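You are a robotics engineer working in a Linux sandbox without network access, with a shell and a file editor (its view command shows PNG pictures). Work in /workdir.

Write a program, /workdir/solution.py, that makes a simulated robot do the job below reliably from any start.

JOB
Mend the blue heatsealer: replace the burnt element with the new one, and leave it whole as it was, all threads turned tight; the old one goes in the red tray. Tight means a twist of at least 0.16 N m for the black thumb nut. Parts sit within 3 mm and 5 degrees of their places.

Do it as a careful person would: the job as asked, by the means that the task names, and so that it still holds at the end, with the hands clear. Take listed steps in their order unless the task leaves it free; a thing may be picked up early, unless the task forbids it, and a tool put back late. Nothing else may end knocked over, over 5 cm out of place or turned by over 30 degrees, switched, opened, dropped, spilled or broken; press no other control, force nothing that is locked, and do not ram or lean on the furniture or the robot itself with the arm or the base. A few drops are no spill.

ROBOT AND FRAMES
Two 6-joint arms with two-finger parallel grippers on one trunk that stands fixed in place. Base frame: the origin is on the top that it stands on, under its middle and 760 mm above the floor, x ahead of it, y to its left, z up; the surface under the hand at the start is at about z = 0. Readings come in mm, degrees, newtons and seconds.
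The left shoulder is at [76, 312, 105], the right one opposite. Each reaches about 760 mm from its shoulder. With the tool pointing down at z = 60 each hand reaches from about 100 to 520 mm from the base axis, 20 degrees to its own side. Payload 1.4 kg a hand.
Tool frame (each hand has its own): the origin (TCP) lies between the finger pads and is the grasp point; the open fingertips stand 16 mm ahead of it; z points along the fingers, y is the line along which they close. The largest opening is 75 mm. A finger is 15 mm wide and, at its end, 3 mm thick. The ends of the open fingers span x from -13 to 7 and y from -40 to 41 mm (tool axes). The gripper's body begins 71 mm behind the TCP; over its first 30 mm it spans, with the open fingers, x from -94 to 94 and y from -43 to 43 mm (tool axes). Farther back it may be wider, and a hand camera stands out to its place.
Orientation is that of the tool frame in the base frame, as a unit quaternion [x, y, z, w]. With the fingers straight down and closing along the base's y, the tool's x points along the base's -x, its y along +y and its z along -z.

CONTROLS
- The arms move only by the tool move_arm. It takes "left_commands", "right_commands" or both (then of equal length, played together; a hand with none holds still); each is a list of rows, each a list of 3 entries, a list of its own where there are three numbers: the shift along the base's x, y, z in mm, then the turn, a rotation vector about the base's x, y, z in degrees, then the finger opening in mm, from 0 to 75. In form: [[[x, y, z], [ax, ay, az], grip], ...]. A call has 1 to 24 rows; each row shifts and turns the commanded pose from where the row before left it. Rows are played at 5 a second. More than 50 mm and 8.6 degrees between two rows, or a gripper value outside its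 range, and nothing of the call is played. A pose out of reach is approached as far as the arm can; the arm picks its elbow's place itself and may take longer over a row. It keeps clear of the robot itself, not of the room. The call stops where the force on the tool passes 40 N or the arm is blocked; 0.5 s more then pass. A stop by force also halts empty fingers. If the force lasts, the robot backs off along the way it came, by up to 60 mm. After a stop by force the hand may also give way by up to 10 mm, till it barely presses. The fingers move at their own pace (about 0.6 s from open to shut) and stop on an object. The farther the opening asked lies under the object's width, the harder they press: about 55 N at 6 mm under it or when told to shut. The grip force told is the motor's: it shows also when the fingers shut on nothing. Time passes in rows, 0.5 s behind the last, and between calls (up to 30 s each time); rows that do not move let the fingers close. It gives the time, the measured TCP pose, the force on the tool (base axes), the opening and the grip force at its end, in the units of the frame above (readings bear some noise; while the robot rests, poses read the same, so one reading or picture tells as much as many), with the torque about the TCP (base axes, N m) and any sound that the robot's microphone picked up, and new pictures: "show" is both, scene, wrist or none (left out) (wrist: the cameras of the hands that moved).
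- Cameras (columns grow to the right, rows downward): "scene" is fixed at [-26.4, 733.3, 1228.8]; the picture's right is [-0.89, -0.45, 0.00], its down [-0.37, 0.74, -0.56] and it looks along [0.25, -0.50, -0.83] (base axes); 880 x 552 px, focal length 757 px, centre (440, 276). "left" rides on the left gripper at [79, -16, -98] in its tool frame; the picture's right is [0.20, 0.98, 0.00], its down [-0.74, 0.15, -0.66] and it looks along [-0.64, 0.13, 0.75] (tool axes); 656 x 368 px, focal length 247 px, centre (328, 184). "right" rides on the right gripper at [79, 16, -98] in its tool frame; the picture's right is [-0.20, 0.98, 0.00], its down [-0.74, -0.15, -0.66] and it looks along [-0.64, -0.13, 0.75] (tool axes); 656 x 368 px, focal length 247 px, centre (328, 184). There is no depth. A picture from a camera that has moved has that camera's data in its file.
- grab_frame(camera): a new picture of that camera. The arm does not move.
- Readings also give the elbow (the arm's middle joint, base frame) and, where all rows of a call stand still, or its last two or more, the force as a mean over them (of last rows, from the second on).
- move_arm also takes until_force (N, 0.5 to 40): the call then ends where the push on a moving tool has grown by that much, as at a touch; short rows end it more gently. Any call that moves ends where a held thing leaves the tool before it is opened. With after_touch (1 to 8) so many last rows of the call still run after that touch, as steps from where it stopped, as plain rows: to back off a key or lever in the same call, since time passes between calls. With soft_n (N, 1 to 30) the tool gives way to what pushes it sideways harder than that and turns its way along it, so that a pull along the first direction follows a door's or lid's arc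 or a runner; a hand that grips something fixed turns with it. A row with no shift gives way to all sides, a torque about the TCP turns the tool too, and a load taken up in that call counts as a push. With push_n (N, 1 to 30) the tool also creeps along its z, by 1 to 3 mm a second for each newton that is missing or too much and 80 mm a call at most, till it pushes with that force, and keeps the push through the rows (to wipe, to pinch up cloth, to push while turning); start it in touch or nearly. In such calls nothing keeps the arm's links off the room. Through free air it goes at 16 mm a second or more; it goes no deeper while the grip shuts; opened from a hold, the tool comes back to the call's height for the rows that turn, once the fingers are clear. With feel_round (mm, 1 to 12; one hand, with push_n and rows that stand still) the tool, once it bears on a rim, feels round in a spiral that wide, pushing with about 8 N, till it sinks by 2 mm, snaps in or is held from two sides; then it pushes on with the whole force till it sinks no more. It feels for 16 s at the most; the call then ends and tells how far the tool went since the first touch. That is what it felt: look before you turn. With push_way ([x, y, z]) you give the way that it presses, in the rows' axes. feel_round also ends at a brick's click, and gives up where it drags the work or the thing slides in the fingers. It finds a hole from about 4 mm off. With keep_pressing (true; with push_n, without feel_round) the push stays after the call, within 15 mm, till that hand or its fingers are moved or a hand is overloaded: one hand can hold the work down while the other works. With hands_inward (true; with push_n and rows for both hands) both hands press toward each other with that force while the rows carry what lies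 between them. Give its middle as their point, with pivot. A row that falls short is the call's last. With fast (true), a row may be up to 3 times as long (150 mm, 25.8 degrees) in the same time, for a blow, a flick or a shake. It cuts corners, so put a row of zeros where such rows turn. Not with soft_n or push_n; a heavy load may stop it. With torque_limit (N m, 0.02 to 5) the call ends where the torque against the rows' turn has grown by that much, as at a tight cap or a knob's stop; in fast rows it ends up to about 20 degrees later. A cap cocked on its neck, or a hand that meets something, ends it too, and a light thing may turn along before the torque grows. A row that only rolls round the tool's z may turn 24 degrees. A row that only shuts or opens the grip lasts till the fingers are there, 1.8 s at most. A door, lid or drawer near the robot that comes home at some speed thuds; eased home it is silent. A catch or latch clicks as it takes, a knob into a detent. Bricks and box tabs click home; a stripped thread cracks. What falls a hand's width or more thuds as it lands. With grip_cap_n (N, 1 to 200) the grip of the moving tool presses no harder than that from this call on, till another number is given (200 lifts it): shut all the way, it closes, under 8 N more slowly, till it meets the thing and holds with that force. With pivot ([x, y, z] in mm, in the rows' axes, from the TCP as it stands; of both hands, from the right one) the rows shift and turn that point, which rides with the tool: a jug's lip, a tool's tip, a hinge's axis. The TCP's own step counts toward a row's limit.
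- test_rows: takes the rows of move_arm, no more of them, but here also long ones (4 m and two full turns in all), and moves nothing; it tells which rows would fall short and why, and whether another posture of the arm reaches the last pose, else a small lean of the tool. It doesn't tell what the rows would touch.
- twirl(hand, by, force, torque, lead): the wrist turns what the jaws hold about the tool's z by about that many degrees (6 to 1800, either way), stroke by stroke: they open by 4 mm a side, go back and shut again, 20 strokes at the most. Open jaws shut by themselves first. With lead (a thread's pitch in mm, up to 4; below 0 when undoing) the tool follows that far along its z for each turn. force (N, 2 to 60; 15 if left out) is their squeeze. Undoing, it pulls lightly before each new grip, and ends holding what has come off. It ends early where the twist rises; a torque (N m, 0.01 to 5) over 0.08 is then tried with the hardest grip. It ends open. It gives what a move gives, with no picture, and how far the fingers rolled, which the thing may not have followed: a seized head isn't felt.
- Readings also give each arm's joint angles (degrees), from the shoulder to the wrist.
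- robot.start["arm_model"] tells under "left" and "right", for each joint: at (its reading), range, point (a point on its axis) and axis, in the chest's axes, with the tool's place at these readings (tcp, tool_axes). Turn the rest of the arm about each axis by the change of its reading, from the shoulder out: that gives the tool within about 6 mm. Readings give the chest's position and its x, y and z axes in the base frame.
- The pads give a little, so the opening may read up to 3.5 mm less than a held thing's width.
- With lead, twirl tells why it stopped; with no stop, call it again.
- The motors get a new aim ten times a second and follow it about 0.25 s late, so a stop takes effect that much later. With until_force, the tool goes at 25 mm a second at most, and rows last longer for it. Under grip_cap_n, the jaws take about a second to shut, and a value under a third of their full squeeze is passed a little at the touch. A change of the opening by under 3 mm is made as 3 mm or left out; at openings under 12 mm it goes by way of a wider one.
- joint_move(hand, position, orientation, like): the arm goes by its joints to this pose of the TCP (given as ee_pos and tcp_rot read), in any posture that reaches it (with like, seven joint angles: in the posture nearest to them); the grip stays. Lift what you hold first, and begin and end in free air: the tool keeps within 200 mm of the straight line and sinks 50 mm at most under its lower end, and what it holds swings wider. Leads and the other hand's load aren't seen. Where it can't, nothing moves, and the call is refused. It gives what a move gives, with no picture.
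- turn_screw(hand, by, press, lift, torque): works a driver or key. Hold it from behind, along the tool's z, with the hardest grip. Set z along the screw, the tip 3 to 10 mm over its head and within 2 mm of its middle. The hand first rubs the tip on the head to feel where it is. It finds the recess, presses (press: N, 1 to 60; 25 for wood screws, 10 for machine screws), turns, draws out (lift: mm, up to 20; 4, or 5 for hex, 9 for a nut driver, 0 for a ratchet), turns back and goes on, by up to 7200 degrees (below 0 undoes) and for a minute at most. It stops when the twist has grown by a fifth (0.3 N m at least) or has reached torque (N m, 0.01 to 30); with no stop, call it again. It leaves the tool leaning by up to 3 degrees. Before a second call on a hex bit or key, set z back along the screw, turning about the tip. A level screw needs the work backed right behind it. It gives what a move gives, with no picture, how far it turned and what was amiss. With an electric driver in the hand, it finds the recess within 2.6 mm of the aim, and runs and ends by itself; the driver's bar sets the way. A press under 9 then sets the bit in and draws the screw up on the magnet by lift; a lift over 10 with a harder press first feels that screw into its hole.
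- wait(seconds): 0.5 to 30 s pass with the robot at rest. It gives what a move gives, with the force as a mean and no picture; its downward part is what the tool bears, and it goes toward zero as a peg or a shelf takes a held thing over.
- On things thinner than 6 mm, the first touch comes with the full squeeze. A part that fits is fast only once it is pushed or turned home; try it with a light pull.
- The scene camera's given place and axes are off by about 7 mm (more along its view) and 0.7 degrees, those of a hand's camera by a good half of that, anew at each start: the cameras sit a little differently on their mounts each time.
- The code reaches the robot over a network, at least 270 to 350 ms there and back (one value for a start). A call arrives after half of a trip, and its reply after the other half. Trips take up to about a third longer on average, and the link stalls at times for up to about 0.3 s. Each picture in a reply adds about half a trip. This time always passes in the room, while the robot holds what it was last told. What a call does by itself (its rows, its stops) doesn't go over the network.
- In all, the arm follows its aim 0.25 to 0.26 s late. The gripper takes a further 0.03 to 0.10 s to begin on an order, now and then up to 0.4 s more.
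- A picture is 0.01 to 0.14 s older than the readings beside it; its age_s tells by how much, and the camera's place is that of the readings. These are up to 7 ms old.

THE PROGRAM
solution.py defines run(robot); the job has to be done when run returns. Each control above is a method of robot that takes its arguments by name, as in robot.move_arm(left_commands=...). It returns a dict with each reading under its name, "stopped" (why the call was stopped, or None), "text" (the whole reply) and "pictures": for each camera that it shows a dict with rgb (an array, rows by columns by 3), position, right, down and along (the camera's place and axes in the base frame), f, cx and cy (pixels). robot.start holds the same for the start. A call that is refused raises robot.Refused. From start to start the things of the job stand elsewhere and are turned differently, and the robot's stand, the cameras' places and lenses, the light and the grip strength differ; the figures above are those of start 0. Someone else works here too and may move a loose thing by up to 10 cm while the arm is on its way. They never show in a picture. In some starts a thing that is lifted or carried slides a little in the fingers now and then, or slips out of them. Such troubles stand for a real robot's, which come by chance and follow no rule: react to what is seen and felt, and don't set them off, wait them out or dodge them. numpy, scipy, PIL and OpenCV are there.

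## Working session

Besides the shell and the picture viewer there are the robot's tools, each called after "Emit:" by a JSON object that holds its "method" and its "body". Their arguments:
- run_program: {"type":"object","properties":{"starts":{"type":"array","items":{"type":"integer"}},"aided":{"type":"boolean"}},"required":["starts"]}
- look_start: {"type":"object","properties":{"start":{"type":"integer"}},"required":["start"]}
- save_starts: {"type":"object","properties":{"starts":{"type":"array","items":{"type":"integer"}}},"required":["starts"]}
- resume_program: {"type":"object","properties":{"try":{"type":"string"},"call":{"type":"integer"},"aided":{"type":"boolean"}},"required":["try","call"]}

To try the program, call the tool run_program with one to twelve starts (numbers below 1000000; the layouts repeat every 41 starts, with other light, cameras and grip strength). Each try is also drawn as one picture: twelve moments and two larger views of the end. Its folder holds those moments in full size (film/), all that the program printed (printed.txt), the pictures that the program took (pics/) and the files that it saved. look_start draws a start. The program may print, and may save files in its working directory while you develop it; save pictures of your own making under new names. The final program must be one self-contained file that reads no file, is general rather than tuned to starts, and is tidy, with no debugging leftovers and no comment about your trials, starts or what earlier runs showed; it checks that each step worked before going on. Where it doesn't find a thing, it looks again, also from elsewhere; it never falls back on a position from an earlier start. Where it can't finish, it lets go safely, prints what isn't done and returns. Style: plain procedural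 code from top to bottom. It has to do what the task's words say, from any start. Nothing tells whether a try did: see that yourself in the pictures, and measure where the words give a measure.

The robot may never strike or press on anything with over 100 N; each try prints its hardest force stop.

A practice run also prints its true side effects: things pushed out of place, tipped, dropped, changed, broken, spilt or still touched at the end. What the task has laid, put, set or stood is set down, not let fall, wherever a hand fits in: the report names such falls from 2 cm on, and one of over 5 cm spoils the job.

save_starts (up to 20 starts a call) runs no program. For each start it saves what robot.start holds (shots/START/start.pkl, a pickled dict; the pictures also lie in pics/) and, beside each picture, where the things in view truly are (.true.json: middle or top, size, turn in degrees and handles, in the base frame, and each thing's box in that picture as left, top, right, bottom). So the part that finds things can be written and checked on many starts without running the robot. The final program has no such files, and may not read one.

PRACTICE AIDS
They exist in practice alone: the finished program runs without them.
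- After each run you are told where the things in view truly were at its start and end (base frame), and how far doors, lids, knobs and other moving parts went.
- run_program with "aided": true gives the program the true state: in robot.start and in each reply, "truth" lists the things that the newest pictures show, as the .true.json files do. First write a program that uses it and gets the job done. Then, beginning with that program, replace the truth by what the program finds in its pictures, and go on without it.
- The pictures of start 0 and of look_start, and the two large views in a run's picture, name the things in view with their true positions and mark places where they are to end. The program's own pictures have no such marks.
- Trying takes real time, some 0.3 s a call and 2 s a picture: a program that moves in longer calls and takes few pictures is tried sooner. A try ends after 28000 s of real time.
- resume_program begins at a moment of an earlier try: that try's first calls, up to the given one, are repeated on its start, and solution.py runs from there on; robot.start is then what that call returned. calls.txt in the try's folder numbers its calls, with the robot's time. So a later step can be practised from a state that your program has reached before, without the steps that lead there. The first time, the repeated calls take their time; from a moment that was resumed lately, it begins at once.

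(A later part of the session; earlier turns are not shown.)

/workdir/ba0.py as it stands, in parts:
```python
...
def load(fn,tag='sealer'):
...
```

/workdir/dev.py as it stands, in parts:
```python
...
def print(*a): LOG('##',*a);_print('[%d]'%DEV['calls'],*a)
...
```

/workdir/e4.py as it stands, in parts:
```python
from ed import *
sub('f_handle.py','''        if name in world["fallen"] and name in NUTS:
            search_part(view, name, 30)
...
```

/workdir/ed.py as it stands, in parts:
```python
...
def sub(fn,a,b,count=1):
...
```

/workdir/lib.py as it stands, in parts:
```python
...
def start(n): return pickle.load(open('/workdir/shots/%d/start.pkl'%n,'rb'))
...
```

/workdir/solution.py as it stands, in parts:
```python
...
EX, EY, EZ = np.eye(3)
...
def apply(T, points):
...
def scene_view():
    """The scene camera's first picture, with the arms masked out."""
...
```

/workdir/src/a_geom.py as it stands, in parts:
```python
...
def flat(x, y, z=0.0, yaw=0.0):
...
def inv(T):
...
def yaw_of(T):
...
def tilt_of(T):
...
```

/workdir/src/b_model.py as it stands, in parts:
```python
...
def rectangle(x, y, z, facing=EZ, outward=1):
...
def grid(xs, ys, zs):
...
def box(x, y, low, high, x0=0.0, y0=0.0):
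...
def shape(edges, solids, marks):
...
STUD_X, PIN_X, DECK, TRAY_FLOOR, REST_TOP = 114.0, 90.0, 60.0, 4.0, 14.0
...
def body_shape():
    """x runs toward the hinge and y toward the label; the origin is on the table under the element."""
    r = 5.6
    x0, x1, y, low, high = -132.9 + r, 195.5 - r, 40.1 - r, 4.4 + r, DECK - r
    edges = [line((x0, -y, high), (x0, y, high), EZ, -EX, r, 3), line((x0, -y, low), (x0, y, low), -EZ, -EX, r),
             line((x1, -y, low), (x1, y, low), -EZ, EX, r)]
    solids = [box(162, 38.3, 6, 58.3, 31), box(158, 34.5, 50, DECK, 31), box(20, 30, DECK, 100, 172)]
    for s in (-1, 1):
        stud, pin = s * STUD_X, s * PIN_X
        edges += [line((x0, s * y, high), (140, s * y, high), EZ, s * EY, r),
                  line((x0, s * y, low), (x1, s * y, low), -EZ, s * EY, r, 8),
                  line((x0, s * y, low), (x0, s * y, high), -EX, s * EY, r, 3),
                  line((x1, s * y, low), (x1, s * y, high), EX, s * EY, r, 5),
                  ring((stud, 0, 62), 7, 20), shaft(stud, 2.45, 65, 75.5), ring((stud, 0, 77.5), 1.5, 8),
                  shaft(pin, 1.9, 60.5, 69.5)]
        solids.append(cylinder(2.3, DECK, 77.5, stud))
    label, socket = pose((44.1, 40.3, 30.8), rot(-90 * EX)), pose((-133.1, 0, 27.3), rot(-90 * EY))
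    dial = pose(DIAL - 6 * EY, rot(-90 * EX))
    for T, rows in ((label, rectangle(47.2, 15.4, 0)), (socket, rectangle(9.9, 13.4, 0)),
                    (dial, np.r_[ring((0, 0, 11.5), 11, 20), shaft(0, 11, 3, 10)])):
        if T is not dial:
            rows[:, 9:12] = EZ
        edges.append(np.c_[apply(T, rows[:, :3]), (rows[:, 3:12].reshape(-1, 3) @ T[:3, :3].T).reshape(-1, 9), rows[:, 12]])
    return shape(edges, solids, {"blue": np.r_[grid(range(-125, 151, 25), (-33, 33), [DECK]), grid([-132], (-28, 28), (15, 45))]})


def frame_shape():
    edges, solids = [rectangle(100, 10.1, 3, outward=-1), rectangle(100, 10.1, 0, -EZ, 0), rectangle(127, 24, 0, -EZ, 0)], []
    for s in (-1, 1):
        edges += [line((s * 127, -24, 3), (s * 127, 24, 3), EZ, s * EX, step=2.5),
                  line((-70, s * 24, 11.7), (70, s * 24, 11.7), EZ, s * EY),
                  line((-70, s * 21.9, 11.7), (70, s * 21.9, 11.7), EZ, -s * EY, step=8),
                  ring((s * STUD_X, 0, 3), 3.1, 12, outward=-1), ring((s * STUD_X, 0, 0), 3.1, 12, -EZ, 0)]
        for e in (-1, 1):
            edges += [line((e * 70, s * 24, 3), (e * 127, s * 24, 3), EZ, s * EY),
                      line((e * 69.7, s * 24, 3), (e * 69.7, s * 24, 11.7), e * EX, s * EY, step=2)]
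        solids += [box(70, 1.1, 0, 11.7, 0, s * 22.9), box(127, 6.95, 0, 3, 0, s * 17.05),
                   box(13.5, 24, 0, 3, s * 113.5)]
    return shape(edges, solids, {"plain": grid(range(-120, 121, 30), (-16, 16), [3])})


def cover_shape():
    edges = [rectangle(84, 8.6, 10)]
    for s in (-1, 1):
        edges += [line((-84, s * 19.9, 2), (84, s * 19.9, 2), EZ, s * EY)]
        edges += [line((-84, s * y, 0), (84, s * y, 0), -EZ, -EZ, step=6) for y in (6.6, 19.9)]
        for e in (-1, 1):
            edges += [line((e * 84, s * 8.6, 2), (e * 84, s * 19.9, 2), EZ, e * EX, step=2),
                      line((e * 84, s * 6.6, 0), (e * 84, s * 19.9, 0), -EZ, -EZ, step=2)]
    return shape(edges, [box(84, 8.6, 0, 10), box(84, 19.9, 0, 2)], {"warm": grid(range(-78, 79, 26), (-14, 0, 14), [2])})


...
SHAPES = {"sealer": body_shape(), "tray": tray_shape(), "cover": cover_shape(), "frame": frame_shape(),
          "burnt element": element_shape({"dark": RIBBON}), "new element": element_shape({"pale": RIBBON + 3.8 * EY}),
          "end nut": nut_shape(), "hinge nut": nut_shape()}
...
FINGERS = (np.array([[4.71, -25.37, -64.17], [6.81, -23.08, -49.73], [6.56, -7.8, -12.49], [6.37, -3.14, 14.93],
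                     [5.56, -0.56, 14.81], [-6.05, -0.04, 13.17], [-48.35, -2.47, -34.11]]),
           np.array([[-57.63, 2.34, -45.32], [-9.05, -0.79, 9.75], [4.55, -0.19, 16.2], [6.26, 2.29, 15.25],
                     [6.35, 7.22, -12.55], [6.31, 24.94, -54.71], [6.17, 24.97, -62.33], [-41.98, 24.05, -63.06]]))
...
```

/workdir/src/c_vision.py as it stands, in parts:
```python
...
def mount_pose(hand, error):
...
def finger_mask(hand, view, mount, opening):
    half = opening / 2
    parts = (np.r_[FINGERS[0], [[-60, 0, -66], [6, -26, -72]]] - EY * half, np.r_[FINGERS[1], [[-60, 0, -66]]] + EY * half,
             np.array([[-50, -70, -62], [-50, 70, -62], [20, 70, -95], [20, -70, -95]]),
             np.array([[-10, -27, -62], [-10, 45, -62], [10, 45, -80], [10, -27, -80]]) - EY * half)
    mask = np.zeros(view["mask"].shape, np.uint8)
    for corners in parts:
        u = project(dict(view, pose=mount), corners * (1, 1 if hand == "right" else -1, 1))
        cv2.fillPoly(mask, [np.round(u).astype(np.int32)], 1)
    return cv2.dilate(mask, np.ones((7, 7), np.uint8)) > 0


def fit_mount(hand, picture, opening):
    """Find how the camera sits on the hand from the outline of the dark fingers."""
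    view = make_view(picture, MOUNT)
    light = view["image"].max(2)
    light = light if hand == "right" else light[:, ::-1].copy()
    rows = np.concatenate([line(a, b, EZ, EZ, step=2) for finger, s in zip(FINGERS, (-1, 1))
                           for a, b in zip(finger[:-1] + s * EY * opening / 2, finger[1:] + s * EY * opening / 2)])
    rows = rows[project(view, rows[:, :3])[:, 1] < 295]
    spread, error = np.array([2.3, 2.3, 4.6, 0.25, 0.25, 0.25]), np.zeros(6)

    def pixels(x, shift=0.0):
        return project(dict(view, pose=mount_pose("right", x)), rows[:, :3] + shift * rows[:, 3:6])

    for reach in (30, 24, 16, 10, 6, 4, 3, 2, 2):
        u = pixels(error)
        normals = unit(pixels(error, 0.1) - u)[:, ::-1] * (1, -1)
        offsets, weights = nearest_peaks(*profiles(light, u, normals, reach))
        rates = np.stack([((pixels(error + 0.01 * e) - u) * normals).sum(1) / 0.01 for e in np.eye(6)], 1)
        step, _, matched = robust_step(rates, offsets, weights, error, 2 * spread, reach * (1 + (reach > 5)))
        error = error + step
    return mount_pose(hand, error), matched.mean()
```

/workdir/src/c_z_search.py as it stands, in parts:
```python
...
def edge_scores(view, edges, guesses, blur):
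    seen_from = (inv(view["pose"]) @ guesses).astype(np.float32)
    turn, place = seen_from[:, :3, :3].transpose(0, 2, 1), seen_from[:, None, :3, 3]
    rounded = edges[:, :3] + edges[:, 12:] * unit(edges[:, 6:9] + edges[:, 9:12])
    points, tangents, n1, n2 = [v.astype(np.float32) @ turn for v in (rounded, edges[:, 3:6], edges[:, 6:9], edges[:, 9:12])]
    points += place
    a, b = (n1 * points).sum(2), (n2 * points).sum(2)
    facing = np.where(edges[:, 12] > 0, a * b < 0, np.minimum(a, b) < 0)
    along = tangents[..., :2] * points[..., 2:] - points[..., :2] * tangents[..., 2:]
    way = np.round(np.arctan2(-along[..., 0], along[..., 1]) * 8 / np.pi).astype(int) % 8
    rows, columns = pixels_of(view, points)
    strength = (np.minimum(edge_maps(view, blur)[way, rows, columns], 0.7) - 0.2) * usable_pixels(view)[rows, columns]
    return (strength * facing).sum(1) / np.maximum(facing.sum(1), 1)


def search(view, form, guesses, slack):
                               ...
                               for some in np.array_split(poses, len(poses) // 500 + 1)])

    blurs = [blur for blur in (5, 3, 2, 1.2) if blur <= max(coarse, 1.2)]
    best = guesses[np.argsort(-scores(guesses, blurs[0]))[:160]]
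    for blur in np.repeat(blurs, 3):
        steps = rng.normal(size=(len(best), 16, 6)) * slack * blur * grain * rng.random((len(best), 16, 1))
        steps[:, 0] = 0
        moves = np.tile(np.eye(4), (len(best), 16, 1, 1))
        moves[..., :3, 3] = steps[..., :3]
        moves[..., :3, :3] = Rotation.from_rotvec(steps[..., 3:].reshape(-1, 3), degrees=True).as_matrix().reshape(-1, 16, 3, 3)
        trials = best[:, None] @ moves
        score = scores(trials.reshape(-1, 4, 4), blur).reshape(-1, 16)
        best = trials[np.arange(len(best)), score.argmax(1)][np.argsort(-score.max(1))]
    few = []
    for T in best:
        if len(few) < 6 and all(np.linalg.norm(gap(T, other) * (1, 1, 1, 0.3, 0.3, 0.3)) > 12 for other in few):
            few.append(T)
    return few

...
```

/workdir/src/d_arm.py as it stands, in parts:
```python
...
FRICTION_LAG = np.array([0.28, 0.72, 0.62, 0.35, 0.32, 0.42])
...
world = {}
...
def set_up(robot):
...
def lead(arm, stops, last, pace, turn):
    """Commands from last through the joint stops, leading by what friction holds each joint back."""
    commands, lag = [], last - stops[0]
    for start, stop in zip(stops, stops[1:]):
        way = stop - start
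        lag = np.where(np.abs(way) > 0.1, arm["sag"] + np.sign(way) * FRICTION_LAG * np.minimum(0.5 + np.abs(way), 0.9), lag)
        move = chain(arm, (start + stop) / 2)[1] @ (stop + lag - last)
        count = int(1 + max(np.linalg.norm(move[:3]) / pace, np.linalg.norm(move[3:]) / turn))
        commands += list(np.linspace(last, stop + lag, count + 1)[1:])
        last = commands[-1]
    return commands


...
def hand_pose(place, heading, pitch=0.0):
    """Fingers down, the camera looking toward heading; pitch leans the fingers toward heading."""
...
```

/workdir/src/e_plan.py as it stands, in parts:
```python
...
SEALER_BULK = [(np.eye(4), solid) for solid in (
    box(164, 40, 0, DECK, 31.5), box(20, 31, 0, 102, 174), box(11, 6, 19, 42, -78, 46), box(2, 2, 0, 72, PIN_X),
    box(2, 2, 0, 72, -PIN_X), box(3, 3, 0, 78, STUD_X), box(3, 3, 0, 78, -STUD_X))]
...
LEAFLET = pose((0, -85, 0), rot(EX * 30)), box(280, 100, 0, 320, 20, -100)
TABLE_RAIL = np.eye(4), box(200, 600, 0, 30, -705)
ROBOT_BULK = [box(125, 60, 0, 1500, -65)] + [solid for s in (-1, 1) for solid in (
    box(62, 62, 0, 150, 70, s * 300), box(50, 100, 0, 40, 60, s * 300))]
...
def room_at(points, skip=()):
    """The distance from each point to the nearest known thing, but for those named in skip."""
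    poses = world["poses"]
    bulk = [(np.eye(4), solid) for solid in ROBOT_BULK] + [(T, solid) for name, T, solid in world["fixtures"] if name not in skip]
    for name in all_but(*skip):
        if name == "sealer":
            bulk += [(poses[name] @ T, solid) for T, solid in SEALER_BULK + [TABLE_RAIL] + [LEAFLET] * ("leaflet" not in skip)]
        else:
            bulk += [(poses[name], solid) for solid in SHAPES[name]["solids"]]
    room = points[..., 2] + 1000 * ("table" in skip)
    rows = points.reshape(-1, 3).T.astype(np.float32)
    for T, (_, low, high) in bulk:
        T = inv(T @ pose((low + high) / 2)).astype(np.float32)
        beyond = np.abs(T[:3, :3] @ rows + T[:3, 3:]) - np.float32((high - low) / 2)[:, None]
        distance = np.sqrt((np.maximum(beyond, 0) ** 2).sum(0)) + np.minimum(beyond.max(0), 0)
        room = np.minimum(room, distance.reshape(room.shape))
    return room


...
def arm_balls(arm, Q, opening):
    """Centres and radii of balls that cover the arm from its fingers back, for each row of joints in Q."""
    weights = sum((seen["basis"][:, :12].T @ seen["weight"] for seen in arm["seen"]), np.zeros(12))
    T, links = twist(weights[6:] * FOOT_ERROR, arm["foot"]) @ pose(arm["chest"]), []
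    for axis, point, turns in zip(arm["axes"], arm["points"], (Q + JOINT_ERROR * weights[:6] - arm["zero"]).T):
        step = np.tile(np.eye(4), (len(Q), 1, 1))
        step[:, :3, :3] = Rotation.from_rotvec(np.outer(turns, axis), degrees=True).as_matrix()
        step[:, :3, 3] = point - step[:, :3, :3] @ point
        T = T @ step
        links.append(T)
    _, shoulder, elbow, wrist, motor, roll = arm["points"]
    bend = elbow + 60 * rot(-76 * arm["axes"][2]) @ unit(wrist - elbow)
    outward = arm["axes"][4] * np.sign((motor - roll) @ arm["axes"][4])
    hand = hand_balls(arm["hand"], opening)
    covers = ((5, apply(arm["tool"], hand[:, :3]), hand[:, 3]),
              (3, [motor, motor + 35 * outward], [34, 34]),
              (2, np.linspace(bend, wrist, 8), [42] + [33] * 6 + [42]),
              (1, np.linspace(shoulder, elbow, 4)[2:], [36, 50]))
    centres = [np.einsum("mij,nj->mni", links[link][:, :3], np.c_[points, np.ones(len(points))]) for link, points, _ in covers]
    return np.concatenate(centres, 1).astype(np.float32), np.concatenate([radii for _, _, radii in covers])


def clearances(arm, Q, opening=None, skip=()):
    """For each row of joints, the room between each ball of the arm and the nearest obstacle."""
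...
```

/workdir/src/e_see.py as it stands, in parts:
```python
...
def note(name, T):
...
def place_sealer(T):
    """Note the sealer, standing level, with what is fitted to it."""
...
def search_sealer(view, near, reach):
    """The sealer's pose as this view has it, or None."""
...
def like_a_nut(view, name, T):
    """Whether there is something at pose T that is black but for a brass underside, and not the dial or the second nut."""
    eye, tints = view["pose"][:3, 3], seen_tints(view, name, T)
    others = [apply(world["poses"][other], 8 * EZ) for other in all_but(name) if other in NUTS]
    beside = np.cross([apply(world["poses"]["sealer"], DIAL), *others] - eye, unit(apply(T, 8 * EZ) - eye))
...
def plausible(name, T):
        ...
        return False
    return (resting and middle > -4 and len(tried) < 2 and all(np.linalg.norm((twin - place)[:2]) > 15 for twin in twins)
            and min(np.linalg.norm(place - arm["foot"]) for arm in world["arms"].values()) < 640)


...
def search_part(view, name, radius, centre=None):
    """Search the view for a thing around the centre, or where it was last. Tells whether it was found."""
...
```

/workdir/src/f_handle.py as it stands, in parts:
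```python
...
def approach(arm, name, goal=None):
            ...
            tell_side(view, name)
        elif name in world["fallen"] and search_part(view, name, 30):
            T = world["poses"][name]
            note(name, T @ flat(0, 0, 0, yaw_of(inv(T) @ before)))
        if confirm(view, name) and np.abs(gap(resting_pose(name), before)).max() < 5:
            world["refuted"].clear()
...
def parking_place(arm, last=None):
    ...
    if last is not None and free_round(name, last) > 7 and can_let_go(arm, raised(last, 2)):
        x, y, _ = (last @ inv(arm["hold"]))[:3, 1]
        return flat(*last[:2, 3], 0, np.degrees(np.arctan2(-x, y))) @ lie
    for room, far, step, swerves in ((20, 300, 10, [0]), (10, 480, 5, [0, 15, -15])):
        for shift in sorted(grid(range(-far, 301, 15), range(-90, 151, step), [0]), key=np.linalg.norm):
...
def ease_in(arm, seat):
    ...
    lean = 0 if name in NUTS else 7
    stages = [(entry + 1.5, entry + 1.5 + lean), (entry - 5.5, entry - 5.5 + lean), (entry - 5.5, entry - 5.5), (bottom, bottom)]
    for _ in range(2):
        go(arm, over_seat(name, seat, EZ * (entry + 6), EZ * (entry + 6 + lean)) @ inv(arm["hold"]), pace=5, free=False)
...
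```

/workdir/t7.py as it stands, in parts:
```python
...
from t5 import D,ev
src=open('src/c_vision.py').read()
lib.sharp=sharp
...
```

```bash
cd /workdir && cat > e5.py <<'E'
from ed import *
sub('f_handle.py','''        elif name in world["fallen"] and search_part(view, name, 30):
            T = world["poses"][name]
            note(name, T @ flat(0, 0, 0, yaw_of(inv(T) @ before)))
''','''        elif name in world["fallen"] and search_part(view, name, 30) and tilt_of(inv(before) @ world["poses"][name]) < 25:
            note(name, before)
''')
E
python e5.py; grep -v "swing\|creep\|sealer sp" runs/053_start303/log.txt | awk '/screw the hinge nut on/{c=1} c' | sed 's/, (\[350.0, -76.0, 73.0\], -35.0, 0)//' | sed -n 1,75p | cut -c1-170; nproc; uptime
```

```text
[553|1097] ===== screw the hinge nut on
[554|1102]   span -68 52
[554|1102]   grip hinge nut x -1 pitch 10 at (170.4 85.7 -0.1|-0.3 -0.1 -174.0)
[554|1102]   plan 4
[557|1111]     check hinge nut True 0.77 n46 (170.9 85.8 -0.6|-0.5 -0.1 -174.0) [([265.0, 208.0, 8.0], 159.0, 180)]
[559|1114]     check hinge nut True 0.75 n45 (170.8 86.0 -1.4|-0.6 0.1 -174.0) [([265.0, 208.0, 8.0], 159.0, 180)]
[565|1121]     held hinge nut 0.88 n36 (169.7 84.3 6.8|0.7 -0.3 -173.7) slid [ 0.8  0.2 -0.5  0.   0.  -0. ] [([266.0, 207.0, 17.0], 159.0, 179)]
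[565|1121]   took hinge nut opening 24.5 {8 calls}
[567|1129]   carried to (114.0 0.0 83.5|0.0 0.0 -96.9) at (114.1 -1.2 91.3|0.1 -0.4 -96.6) {2 calls}
[569|1132]     held hinge nut 0.83 n34 (114.5 0.0 82.1|0.1 0.0 -96.6) slid [ 0.1 -0.  -0.2 -0.   0.   0. ] [([353.0, 152.0, 93.0], -123.0, 180)]
[571|1134]     held hinge nut 0.83 n34 (114.3 0.1 79.4|0.1 -0.0 -96.7) slid [ 0.1  0.  -0.1  0.  -0.  -0. ] [([352.0, 152.0, 90.0], -123.0, 180)]
[577|1141]     held hinge nut 0.81 n33 (113.6 -0.3 74.8|-0.2 -0.4 -96.8) slid [ 0.2 -0.  -0.2 -0.1 -0.   0. ] [([352.0, 152.0, 86.0], -124.0, 179)]
[589|1155]     held hinge nut 0.83 n34 (113.9 -1.0 74.6|-0.2 -0.4 -97.0) slid [ 0.2 -0.  -0.2 -0.1  0.  -0. ] [([353.0, 152.0, 86.0], -124.0, 180)]
[603|1170]     held hinge nut 0.83 n35 (115.6 0.3 75.2|-0.1 -0.3 -97.0) slid [-0.5  0.   0.5 -0.1  0.  -0. ] [([352.0, 154.0, 86.0], -124.0, 180)]
[616|1184]     held hinge nut 0.83 n35 (113.4 0.4 74.8|-0.0 -0.0 -96.9) slid [ 0.3 -0.  -0.3 -0.1  0.  -0. ] [([352.0, 151.0, 86.0], -123.0, 179)]
[628|1198]     held hinge nut 0.79 n33 (113.1 -0.8 74.8|-0.1 -0.0 -96.9) slid [ 0.1 -0.1 -0.1 -0.  -0.   0. ] [([353.0, 151.0, 86.0], -123.0, 179)]
[644|1215]     held hinge nut 0.83 n35 (114.4 2.0 71.2|-0.0 0.2 -96.8) slid [-0.3 -0.   0.2 -0.1  0.  -0. ] [([350.0, 152.0, 82.0], -123.0, 179)]
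[644|1215]   sink (7.0, 7.0) True {73 calls} {4s cpu}
[648|1220]     held hinge nut 0.86 n36 (114.4 1.8 70.8|-0.1 0.3 -96.9) slid [ 0.  -0.  -0.  -0.1  0.  -0. ] [([351.0, 152.0, 81.0], -123.0, 179)]
[648|1220]   sink (4.8, 4.8) True {4 calls}
[651|1225]     check hinge nut False 0.61 n34 (113.7 8.0 69.3|-0.1 0.2 -96.9) [([350.0, 152.0, 73.0], -123.0, 180)]
[651|1225]     check hinge nut True 0.62 n35 (113.8 7.9 68.9|-0.1 -0.2 -97.0) [([350.0, 152.0, 73.0], -123.0, 180)]
[651|1225]   released {3 calls}
[651|1225] ## trouble: the hinge nut does not sit right
[653|1228]   span -68 52
[653|1228]   grip hinge nut x -1 pitch 10 at (113.8 7.9 68.9|-0.1 -0.2 -117.6)
[655|1231]     SEARCH hinge nut (114.5 -0.4 81.0|-179.7 2.9 -52.2) [([350.0, 152.0, 73.0], -123.0, 180)] {5s cpu}
[655|1231]     check hinge nut True 0.69 n60 (114.5 -0.2 81.3|177.7 1.4 -117.6) [([350.0, 152.0, 73.0], -123.0, 180)]
[655|1231]   grip hinge nut x 10 pitch 132 at (114.5 -0.2 81.3|179.0 -2.5 143.2)
[655|1231]   plan 4
[657|1245]     SEARCH hinge nut (113.7 0.9 81.7|179.7 -0.0 -66.7) [([350.0, 152.0, 73.0], -123.0, 180)] {4s cpu}
[657|1245]     check hinge nut True 0.88 n71 (112.9 1.1 82.0|-179.6 -0.4 143.2) [([350.0, 152.0, 73.0], -123.0, 180)]
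[659|1252]     check hinge nut True 0.98 n43 (111.1 2.1 82.0|-179.9 -0.3 143.2) [([350.0, 152.0, 73.0], -123.0, 180)]
[673|1269]     held hinge nut 0.80 n24 (111.1 1.6 86.6|-179.1 0.6 143.1) slid [ 1.6 -0.   2.6 -0.1  0.  -0. ] [([350.0, 151.0, 78.0], -121.0, 179)]
[673|1269]   took hinge nut opening 24.5 {16 calls}
[673|1269] ## trouble: the hinge nut has to be gripped anew
[675|1281]   carried to (170.0 115.0 14.2|180.0 -82.5 2.5) at (170.9 116.0 26.5|-178.4 -82.1 0.9) {2 calls}
[676|1282]     held hinge nut 0.79 n23 (170.8 116.0 28.3|-178.6 -82.1 0.9) slid [ 1.8  0.  -0.3 -0.2  0.  -0. ] [([235.0, 219.0, 22.0], 133.0, 97)]
[681|1290]     check hinge nut True 0.85 n41 (171.9 112.6 19.6|178.8 -83.3 4.1) [([238.0, 219.0, 13.0], 4.0, 90)]
[681|1290]   released {3 calls}
[681|1290]   span -68 52
[681|1290]   grip hinge nut x 13 pitch 52 at (171.9 112.6 19.6|180.0 -83.3 2.8)
[681|1290]   plan 4
[683|1298]     SEARCH hinge nut (172.9 112.6 13.6|90.2 0.1 91.9) [([238.0, 219.0, 13.0], 4.0, 90)] {5s cpu}
[683|1298]     check hinge nut True 0.84 n44 (172.7 112.5 13.6|157.9 -89.7 24.2) [([238.0, 219.0, 13.0], 4.0, 90)]
[683|1298]   grip hinge nut x 12 pitch 45 at (172.7 112.5 13.6|180.0 -89.7 2.1)
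[685|1306]     SEARCH hinge nut (171.9 109.1 12.5|87.5 1.3 106.3) [([238.0, 219.0, 13.0], 4.0, 90)] {5s cpu}
[685|1306]     check hinge nut True 0.73 n38 (172.0 109.2 12.6|-1.8 -87.5 -161.9) [([238.0, 219.0, 13.0], 4.0, 90)]
[685|1306]   grip hinge nut x 10 pitch 43 at (172.0 109.2 12.6|-0.0 -87.5 -163.8)
[687|1314]     SEARCH hinge nut (172.0 111.9 13.9|91.7 0.3 96.2) [([238.0, 219.0, 13.0], 4.0, 90)] {5s cpu}
[687|1314]     check hinge nut True 0.86 n48 (171.9 111.8 13.8|-164.9 -88.4 -9.0) [([238.0, 219.0, 13.0], 4.0, 90)]
[687|1314]   grip hinge nut x 12 pitch 47 at (171.9 111.8 13.8|-180.0 -88.4 6.1)
[689|1323]     SEARCH hinge nut (171.0 111.9 12.9|90.8 -3.9 91.3) [([238.0, 219.0, 13.0], 4.0, 90)] {5s cpu}
[689|1323]     check hinge nut True 0.74 n43 (171.0 111.9 13.0|171.7 -89.1 9.6) [([238.0, 219.0, 13.0], 4.0, 90)]
[691|1330]     check hinge nut False 0.61 n28 (171.3 112.2 13.0|171.0 -89.1 10.4) [([238.0, 219.0, 13.0], 4.0, 90)]
[691|1330]     check hinge nut True 0.83 n36 (174.8 113.0 14.1|164.6 -89.6 17.2) [([238.0, 219.0, 13.0], 4.0, 90)]
[695|1336]     held hinge nut 0.88 n29 (174.1 110.2 24.2|130.3 -89.0 51.3) slid [-0.2  0.6  0.  -0.   0.  -0. ] [([241.0, 217.0, 23.0], -1.0, 90)]
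[695|1336]   took hinge nut opening 23.9 {6 calls}
[695|1336] ## trouble: the hinge nut has to be gripped anew
[697|1345]   carried to (185.0 95.0 2.3|0.0 -11.0 -171.4) at (182.6 93.2 14.6|0.7 -11.9 -171.4) {2 calls}
[698|1346]     held hinge nut 0.95 n33 (184.1 93.1 12.6|0.7 -11.8 -171.3) slid [-0.7  0.4 -1.6 -0.1 -0.  -0. ] [([258.0, 223.0, 16.0], -76.0, 12)]
[699|1349]   carried to (185.0 95.0 2.3|0.0 -11.0 176.9) at (185.2 95.9 16.0|-0.1 -11.2 176.8) {1 calls}
[700|1350]     held hinge nut 0.95 n33 (185.9 96.2 15.2|-0.1 -11.2 177.0) slid [-0.1  0.  -0.3 -0.  -0.   0. ] [([255.0, 225.0, 20.0], -87.0, 11)]
[701|1352]   carried to (185.0 95.0 2.3|0.0 -11.0 165.2) at (184.2 96.1 15.7|0.0 -11.5 165.2) {1 calls}
[702|1353]     held hinge nut 0.97 n34 (184.6 96.3 15.5|0.1 -11.5 165.2) slid [ 0.   0.   0.2  0.  -0.   0. ] [([255.0, 224.0, 20.0], -99.0, 11)]
[703|1356]   carried to (185.0 95.0 2.3|0.0 -11.0 153.4) at (183.9 95.0 15.4|0.2 -11.6 153.7) {1 calls}
[704|1357]     held hinge nut 0.95 n33 (184.0 95.4 15.2|0.3 -11.6 153.6) slid [ 0.   0.   0.2  0.  -0.   0. ] [([256.0, 223.0, 20.0], -111.0, 11)]
[704|1357] ## trouble: the place for the hinge nut keeps changing
[708|1363]     check hinge nut True 0.96 n43 (181.4 95.4 5.2|0.2 -11.0 153.2) [([256.0, 221.0, 8.0], -111.0, 0)]
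[708|1363]   released {3 calls}
[708|1363]   span -68 52
[708|1363]   grip hinge nut x -1 pitch 10 at (181.4 95.4 5.2|-8.9 -6.5 -151.8)
[710|1368]     SEARCH hinge nut (181.8 93.7 -0.0|-0.1 0.0 81.5) [([256.0, 221.0, 8.0], -111.0, 0)] {5s cpu}
[710|1368]     check hinge nut True 0.86 n54 (182.0 93.9 0.2|-0.1 0.3 -151.8) [([256.0, 221.0, 8.0], -111.0, 0)]
[712|1376]     check hinge nut True 0.92 n56 (181.9 94.2 0.5|0.0 0.4 -151.8) [([256.0, 221.0, 8.0], -111.0, 0)]
2
 02:35:42 up 21:22,  0 users,  load average: 0.13, 0.07, 0.08
```

```bash
cd /workdir && cat > e6.py <<'E'
from ed import *
sub('f_handle.py','''        x, y, _ = (last @ inv(arm["hold"]))[:3, 1]
        return flat(*last[:2, 3], 0, np.degrees(np.arctan2(-x, y))) @ lie
''','''        was, now = [np.degrees(np.arctan2(*(T @ inv(arm["hold"]))[:2, 1])) for T in (last, lie)]
        return flat(*last[:2, 3], 0, now - was) @ lie
''')
sub('c_vision.py','''    return mount_pose(hand, error), matched.mean()

def fit_part''','''    return mount_pose(hand, error), matched.mean()


def fit_part''')
E
python e6.py; for f in src/*.py; do echo "$f: $(head -c 3 $f | od -c | head -1 | cut -c9-) ... $(tail -c 3 $f | od -c | head -1| cut -c9-)"; done; cat src/*.py > final.py; awk 'length>120{print FILENAME":"FNR": "length}' src/*.py; python -m pyflakes final.py 2>&1 | head; python - <<'E'
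import ast,re
s=open('/workdir/final.py').read();t=ast.parse(s)
names=[n.name for n in t.body if isinstance(n,ast.FunctionDef)]+[x.id for n in t.body if isinstance(n,ast.Assign) for tt in n.targets for x in ast.walk(tt) if isinstance(x,ast.Name)]
print([n for n in names if len(re.findall(r'\b%s\b'%n,s))<2], len(names)-len(set(names)))
E
```

```text
src/a_geom.py:   "   "   " ...   2  \n  \n
src/b_model.py:   #       - ...  \n  \n  \n
src/c_vision.py:  \n   #     ...   )  \n  \n
src/c_z_search.py:   d   e   f ...  \n  \n  \n
src/d_arm.py:  \n   #     ...  \n  \n  \n
src/e_plan.py:   #       - ...  \n  \n  \n
src/e_see.py:   #       - ...  \n  \n  \n
src/f_handle.py:   #       - ...  \n  \n  \n
src/g_nut.py:   #       - ...  \n  \n  \n
src/h_job.py:   #       - ...   "   )  \n
src/b_model.py:74: 124
src/b_model.py:75: 130
src/b_model.py:79: 125
src/b_model.py:101: 122
src/c_vision.py:201: 123
src/c_z_search.py:49: 125
src/c_z_search.py:82: 128
src/d_arm.py:172: 125
src/e_plan.py:19: 130
src/e_plan.py:22: 127
src/e_plan.py:64: 127
src/e_see.py:186: 123
src/e_see.py:208: 121
src/f_handle.py:182: 122
src/f_handle.py:450: 129
python3.13: No module named pyflakes
[] 0Traceback (most recent call last):
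  File "/workdir/e6.py", line 7, in <module>
    sub('c_vision.py','''    return mount_pose(hand, error), matched.mean()
    ~~~^^^^^^^^^^^^^^^^^^^^^^^^^^^^^^^^^^^^^^^^^^^^^^^^^^^^^^^^^^^^^^^^^^^^
    
    
    ...<2 lines>...
    
    
    def fit_part''')
    ^^^^^^^^^^^^^^^^
  File "/workdir/ed.py", line 4, in sub
    assert s.count(a)>=1,('missing',fn,a[:60])
           ^^^^^^^^^^^^^
AssertionError: ('missing', '/workdir/src/c_vision.py', '    return mount_pose(hand, error), matched.mean()\n\ndef fit_')
```

```bash
cd /workdir && echo >> src/c_vision.py && cat > e7.py <<'E'
from ed import *
sub('b_model.py','''        edges.append(np.c_[apply(T, rows[:, :3]), (rows[:, 3:12].reshape(-1, 3) @ T[:3, :3].T).reshape(-1, 9), rows[:, 12]])
    return shape(edges, solids, {"blue": np.r_[grid(range(-125, 151, 25), (-33, 33), [DECK]), grid([-132], (-28, 28), (15, 45))]})
''','''        directions = (rows[:, 3:12].reshape(-1, 3) @ T[:3, :3].T).reshape(-1, 9)
        edges.append(np.c_[apply(T, rows[:, :3]), directions, rows[:, 12]])
    blue = np.r_[grid(range(-125, 151, 25), (-33, 33), [DECK]), grid([-132], (-28, 28), (15, 45))]
    return shape(edges, solids, {"blue": blue})
''')
sub('b_model.py','''    edges, solids = [rectangle(100, 10.1, 3, outward=-1), rectangle(100, 10.1, 0, -EZ, 0), rectangle(127, 24, 0, -EZ, 0)], []
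''','''    edges = [rectangle(100, 10.1, 3, outward=-1), rectangle(100, 10.1, 0, -EZ, 0), rectangle(127, 24, 0, -EZ, 0)]
    solids = []
''')
sub('b_model.py','''    return shape(edges, [box(84, 8.6, 0, 10), box(84, 19.9, 0, 2)], {"warm": grid(range(-78, 79, 26), (-14, 0, 14), [2])})
''','''    solids = [box(84, 8.6, 0, 10), box(84, 19.9, 0, 2)]
    return shape(edges, solids, {"warm": grid(range(-78, 79, 26), (-14, 0, 14), [2])})
''')
sub('c_vision.py','''    parts = (np.r_[FINGERS[0], [[-60, 0, -66], [6, -26, -72]]] - EY * half, np.r_[FINGERS[1], [[-60, 0, -66]]] + EY * half,
''','''    parts = (np.r_[FINGERS[0], [[-60, 0, -66], [6, -26, -72]]] - EY * half,
             np.r_[FINGERS[1], [[-60, 0, -66]]] + EY * half,
''')
sub('c_z_search.py','''    points, tangents, n1, n2 = [v.astype(np.float32) @ turn for v in (rounded, edges[:, 3:6], edges[:, 6:9], edges[:, 9:12])]
''','''    points, tangents, n1, n2 = [v.astype(np.float32) @ turn for v in (rounded, *np.hsplit(edges[:, 3:12], 3))]
''')
sub('c_z_search.py','''        moves[..., :3, 3] = steps[..., :3]
        moves[..., :3, :3] = Rotation.from_rotvec(steps[..., 3:].reshape(-1, 3), degrees=True).as_matrix().reshape(-1, 16, 3, 3)
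''','''        turns = Rotation.from_rotvec(steps[..., 3:].reshape(-1, 3), degrees=True).as_matrix()
        moves[..., :3, 3], moves[..., :3, :3] = steps[..., :3], turns.reshape(-1, 16, 3, 3)
''')
sub('d_arm.py','''        lag = np.where(np.abs(way) > 0.1, arm["sag"] + np.sign(way) * FRICTION_LAG * np.minimum(0.5 + np.abs(way), 0.9), lag)
''','''        friction = np.sign(way) * FRICTION_LAG * np.minimum(0.5 + np.abs(way), 0.9)
        lag = np.where(np.abs(way) > 0.1, arm["sag"] + friction, lag)
''')
sub('e_plan.py','''    bulk = [(np.eye(4), solid) for solid in ROBOT_BULK] + [(T, solid) for name, T, solid in world["fixtures"] if name not in skip]
''','''    bulk = [(np.eye(4), solid) for solid in ROBOT_BULK]
    bulk += [(T, solid) for name, T, solid in world["fixtures"] if name not in skip]
''')
sub('e_plan.py','''            bulk += [(poses[name] @ T, solid) for T, solid in SEALER_BULK + [TABLE_RAIL] + [LEAFLET] * ("leaflet" not in skip)]
''','''            around = [TABLE_RAIL] + [LEAFLET] * ("leaflet" not in skip)
            bulk += [(poses[name] @ T, solid) for T, solid in SEALER_BULK + around]
''')
sub('e_plan.py','''    centres = [np.einsum("mij,nj->mni", links[link][:, :3], np.c_[points, np.ones(len(points))]) for link, points, _ in covers]
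''','''    centres = [np.einsum("mij,nj->mni", links[link][:, :3], np.c_[points, np.ones(len(points))])
               for link, points, _ in covers]
''')
sub('e_see.py','''"""Whether there is something at pose T that is black but for a brass underside, and not the dial or the second nut."""''','''"""Whether something at pose T is black but for a brass underside, and is not the dial or the second nut."""''')
sub('e_see.py','''    return (resting and middle > -4 and len(tried) < 2 and all(np.linalg.norm((twin - place)[:2]) > 15 for twin in twins)
''','''    return (resting and middle > -4 and len(tried) < 2
            and all(np.linalg.norm((twin - place)[:2]) > 15 for twin in twins)
''')
sub('f_handle.py','''        elif name in world["fallen"] and search_part(view, name, 30) and tilt_of(inv(before) @ world["poses"][name]) < 25:
            note(name, before)
''','''        elif name in world["fallen"] and search_part(view, name, 30):
            if tilt_of(inv(before) @ world["poses"][name]) < 25:
                note(name, before)
''')
sub('f_handle.py','''    stages = [(entry + 1.5, entry + 1.5 + lean), (entry - 5.5, entry - 5.5 + lean), (entry - 5.5, entry - 5.5), (bottom, bottom)]
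''','''    above, inside = entry + 1.5, entry - 5.5
    stages = [(above, above + lean), (inside, inside + lean), (inside, inside), (bottom, bottom)]
''')
E
python e7.py; cat src/*.py > solution.py; awk 'length>120{print FILENAME":"FNR": "length}' src/*.py; grep -n "was, now" -A2 solution.py; grep -n "^#" solution.py; python - <<'E'
import importlib.util,numpy as np,glob,pickle
sp=importlib.util.spec_from_file_location('s','/workdir/solution.py');m=importlib.util.module_from_spec(sp);sp.loader.exec_module(m)
ns={}
for f in sorted(glob.glob('/workdir/src_old7/*.py')): exec(open(f).read(),ns)
print(all(np.allclose(m.SHAPES[k]['edges'],ns['SHAPES'][k]['edges']) and all(np.allclose(m.SHAPES[k]['marks'][t],ns['SHAPES'][k]['marks'][t]) for t in m.SHAPES[k]['marks']) for k in m.SHAPES))
# yaw of the last place is kept
for yaw in (10,100,-150):
    hold=m.inv(m.hand_pose((0,0,20),0,10));lie=np.eye(4);last=m.flat(1,2,0,yaw)
    was,now=[np.degrees(np.arctan2(*(T@m.inv(hold))[:2,1])) for T in (last,lie)];print(yaw,now-was)
class R: start=pickle.load(open('/workdir/shots/0/start.pkl','rb'))
m.set_up(R);print(m.search_sealer(m.scene_view(),np.array([380.,0,0]),280)[:3,3])
a=m.world['arms']['right'];m.place_sealer(m.flat(400,38,0,90));print(m.clearances(a,a['q'][None]).min(),len(m.lead(a,[a['q'],a['q']+5],a['command'],35,7)))
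E
```

```text
1553:        was, now = [np.degrees(np.arctan2(*(T @ inv(arm["hold"]))[:2, 1])) for T in (last, lie)]
1554-        return flat(*last[:2, 3], 0, now - was) @ lie
1555-    for room, far, step, swerves in ((20, 300, 10, [0]), (10, 480, 5, [0, 15, -15])):
23:# ---------------------------------------------------------------- geometry
84:# ---------------------------------------------------------------- shapes
85:# An edge sample is a row: point, tangent, the normals of its two faces, radius of its rounding.
86:# A solid hides edges: a box or an upright cylinder, given by its lowest and highest corner.
87:# Marks are points of a known tint. A part's origin is in the middle of its underside.
224:# Where a part is gripped: its width there, and the grasp point's height and place along it.
228:# The outlines of the right hand's shut fingers as its camera sees them, and that camera's mount,
229:# in the tool frame. The left hand is the mirror image.
238:# ---------------------------------------------------------------- edge matching
479:# ---------------------------------------------------------------- searching a picture
576:# ---------------------------------------------------------------- arms
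577:# A hand's joints are kept as its readings give them. The true tool pose is the read one plus an
578:# error that is learnt from the pictures as a Gaussian process over the joints.
817:# ---------------------------------------------------------------- keeping clear
993:# ---------------------------------------------------------------- seeing the things
994:# world["poses"] holds the things whose poses are known, world["near"] where each was last, and
995:# world["fitted"] the parts that sit on the sealer.
1282:# ---------------------------------------------------------------- finding, taking and setting down
1593:# ---------------------------------------------------------------- turning a long part over
1594:# The hand grips the far end and swings the part until it hangs past the vertical. Then it comes
1595:# down backward, so that the free end drags on the table and the part swivels in the fingers.
1664:# ---------------------------------------------------------------- fitting a part
1665:# A long part goes on with its near end first. For each part: how far its ends are from its middle,
1666:# the height over its seat at which it meets its pins or studs, and the height at which it rests.
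1744:# ---------------------------------------------------------------- turning the nuts
1872:# ---------------------------------------------------------------- the job
True
10 10.0
100 100.0
-150 -150.0
[411.03471893  51.09106044  11.07551436]
80.37727355957031 3
```

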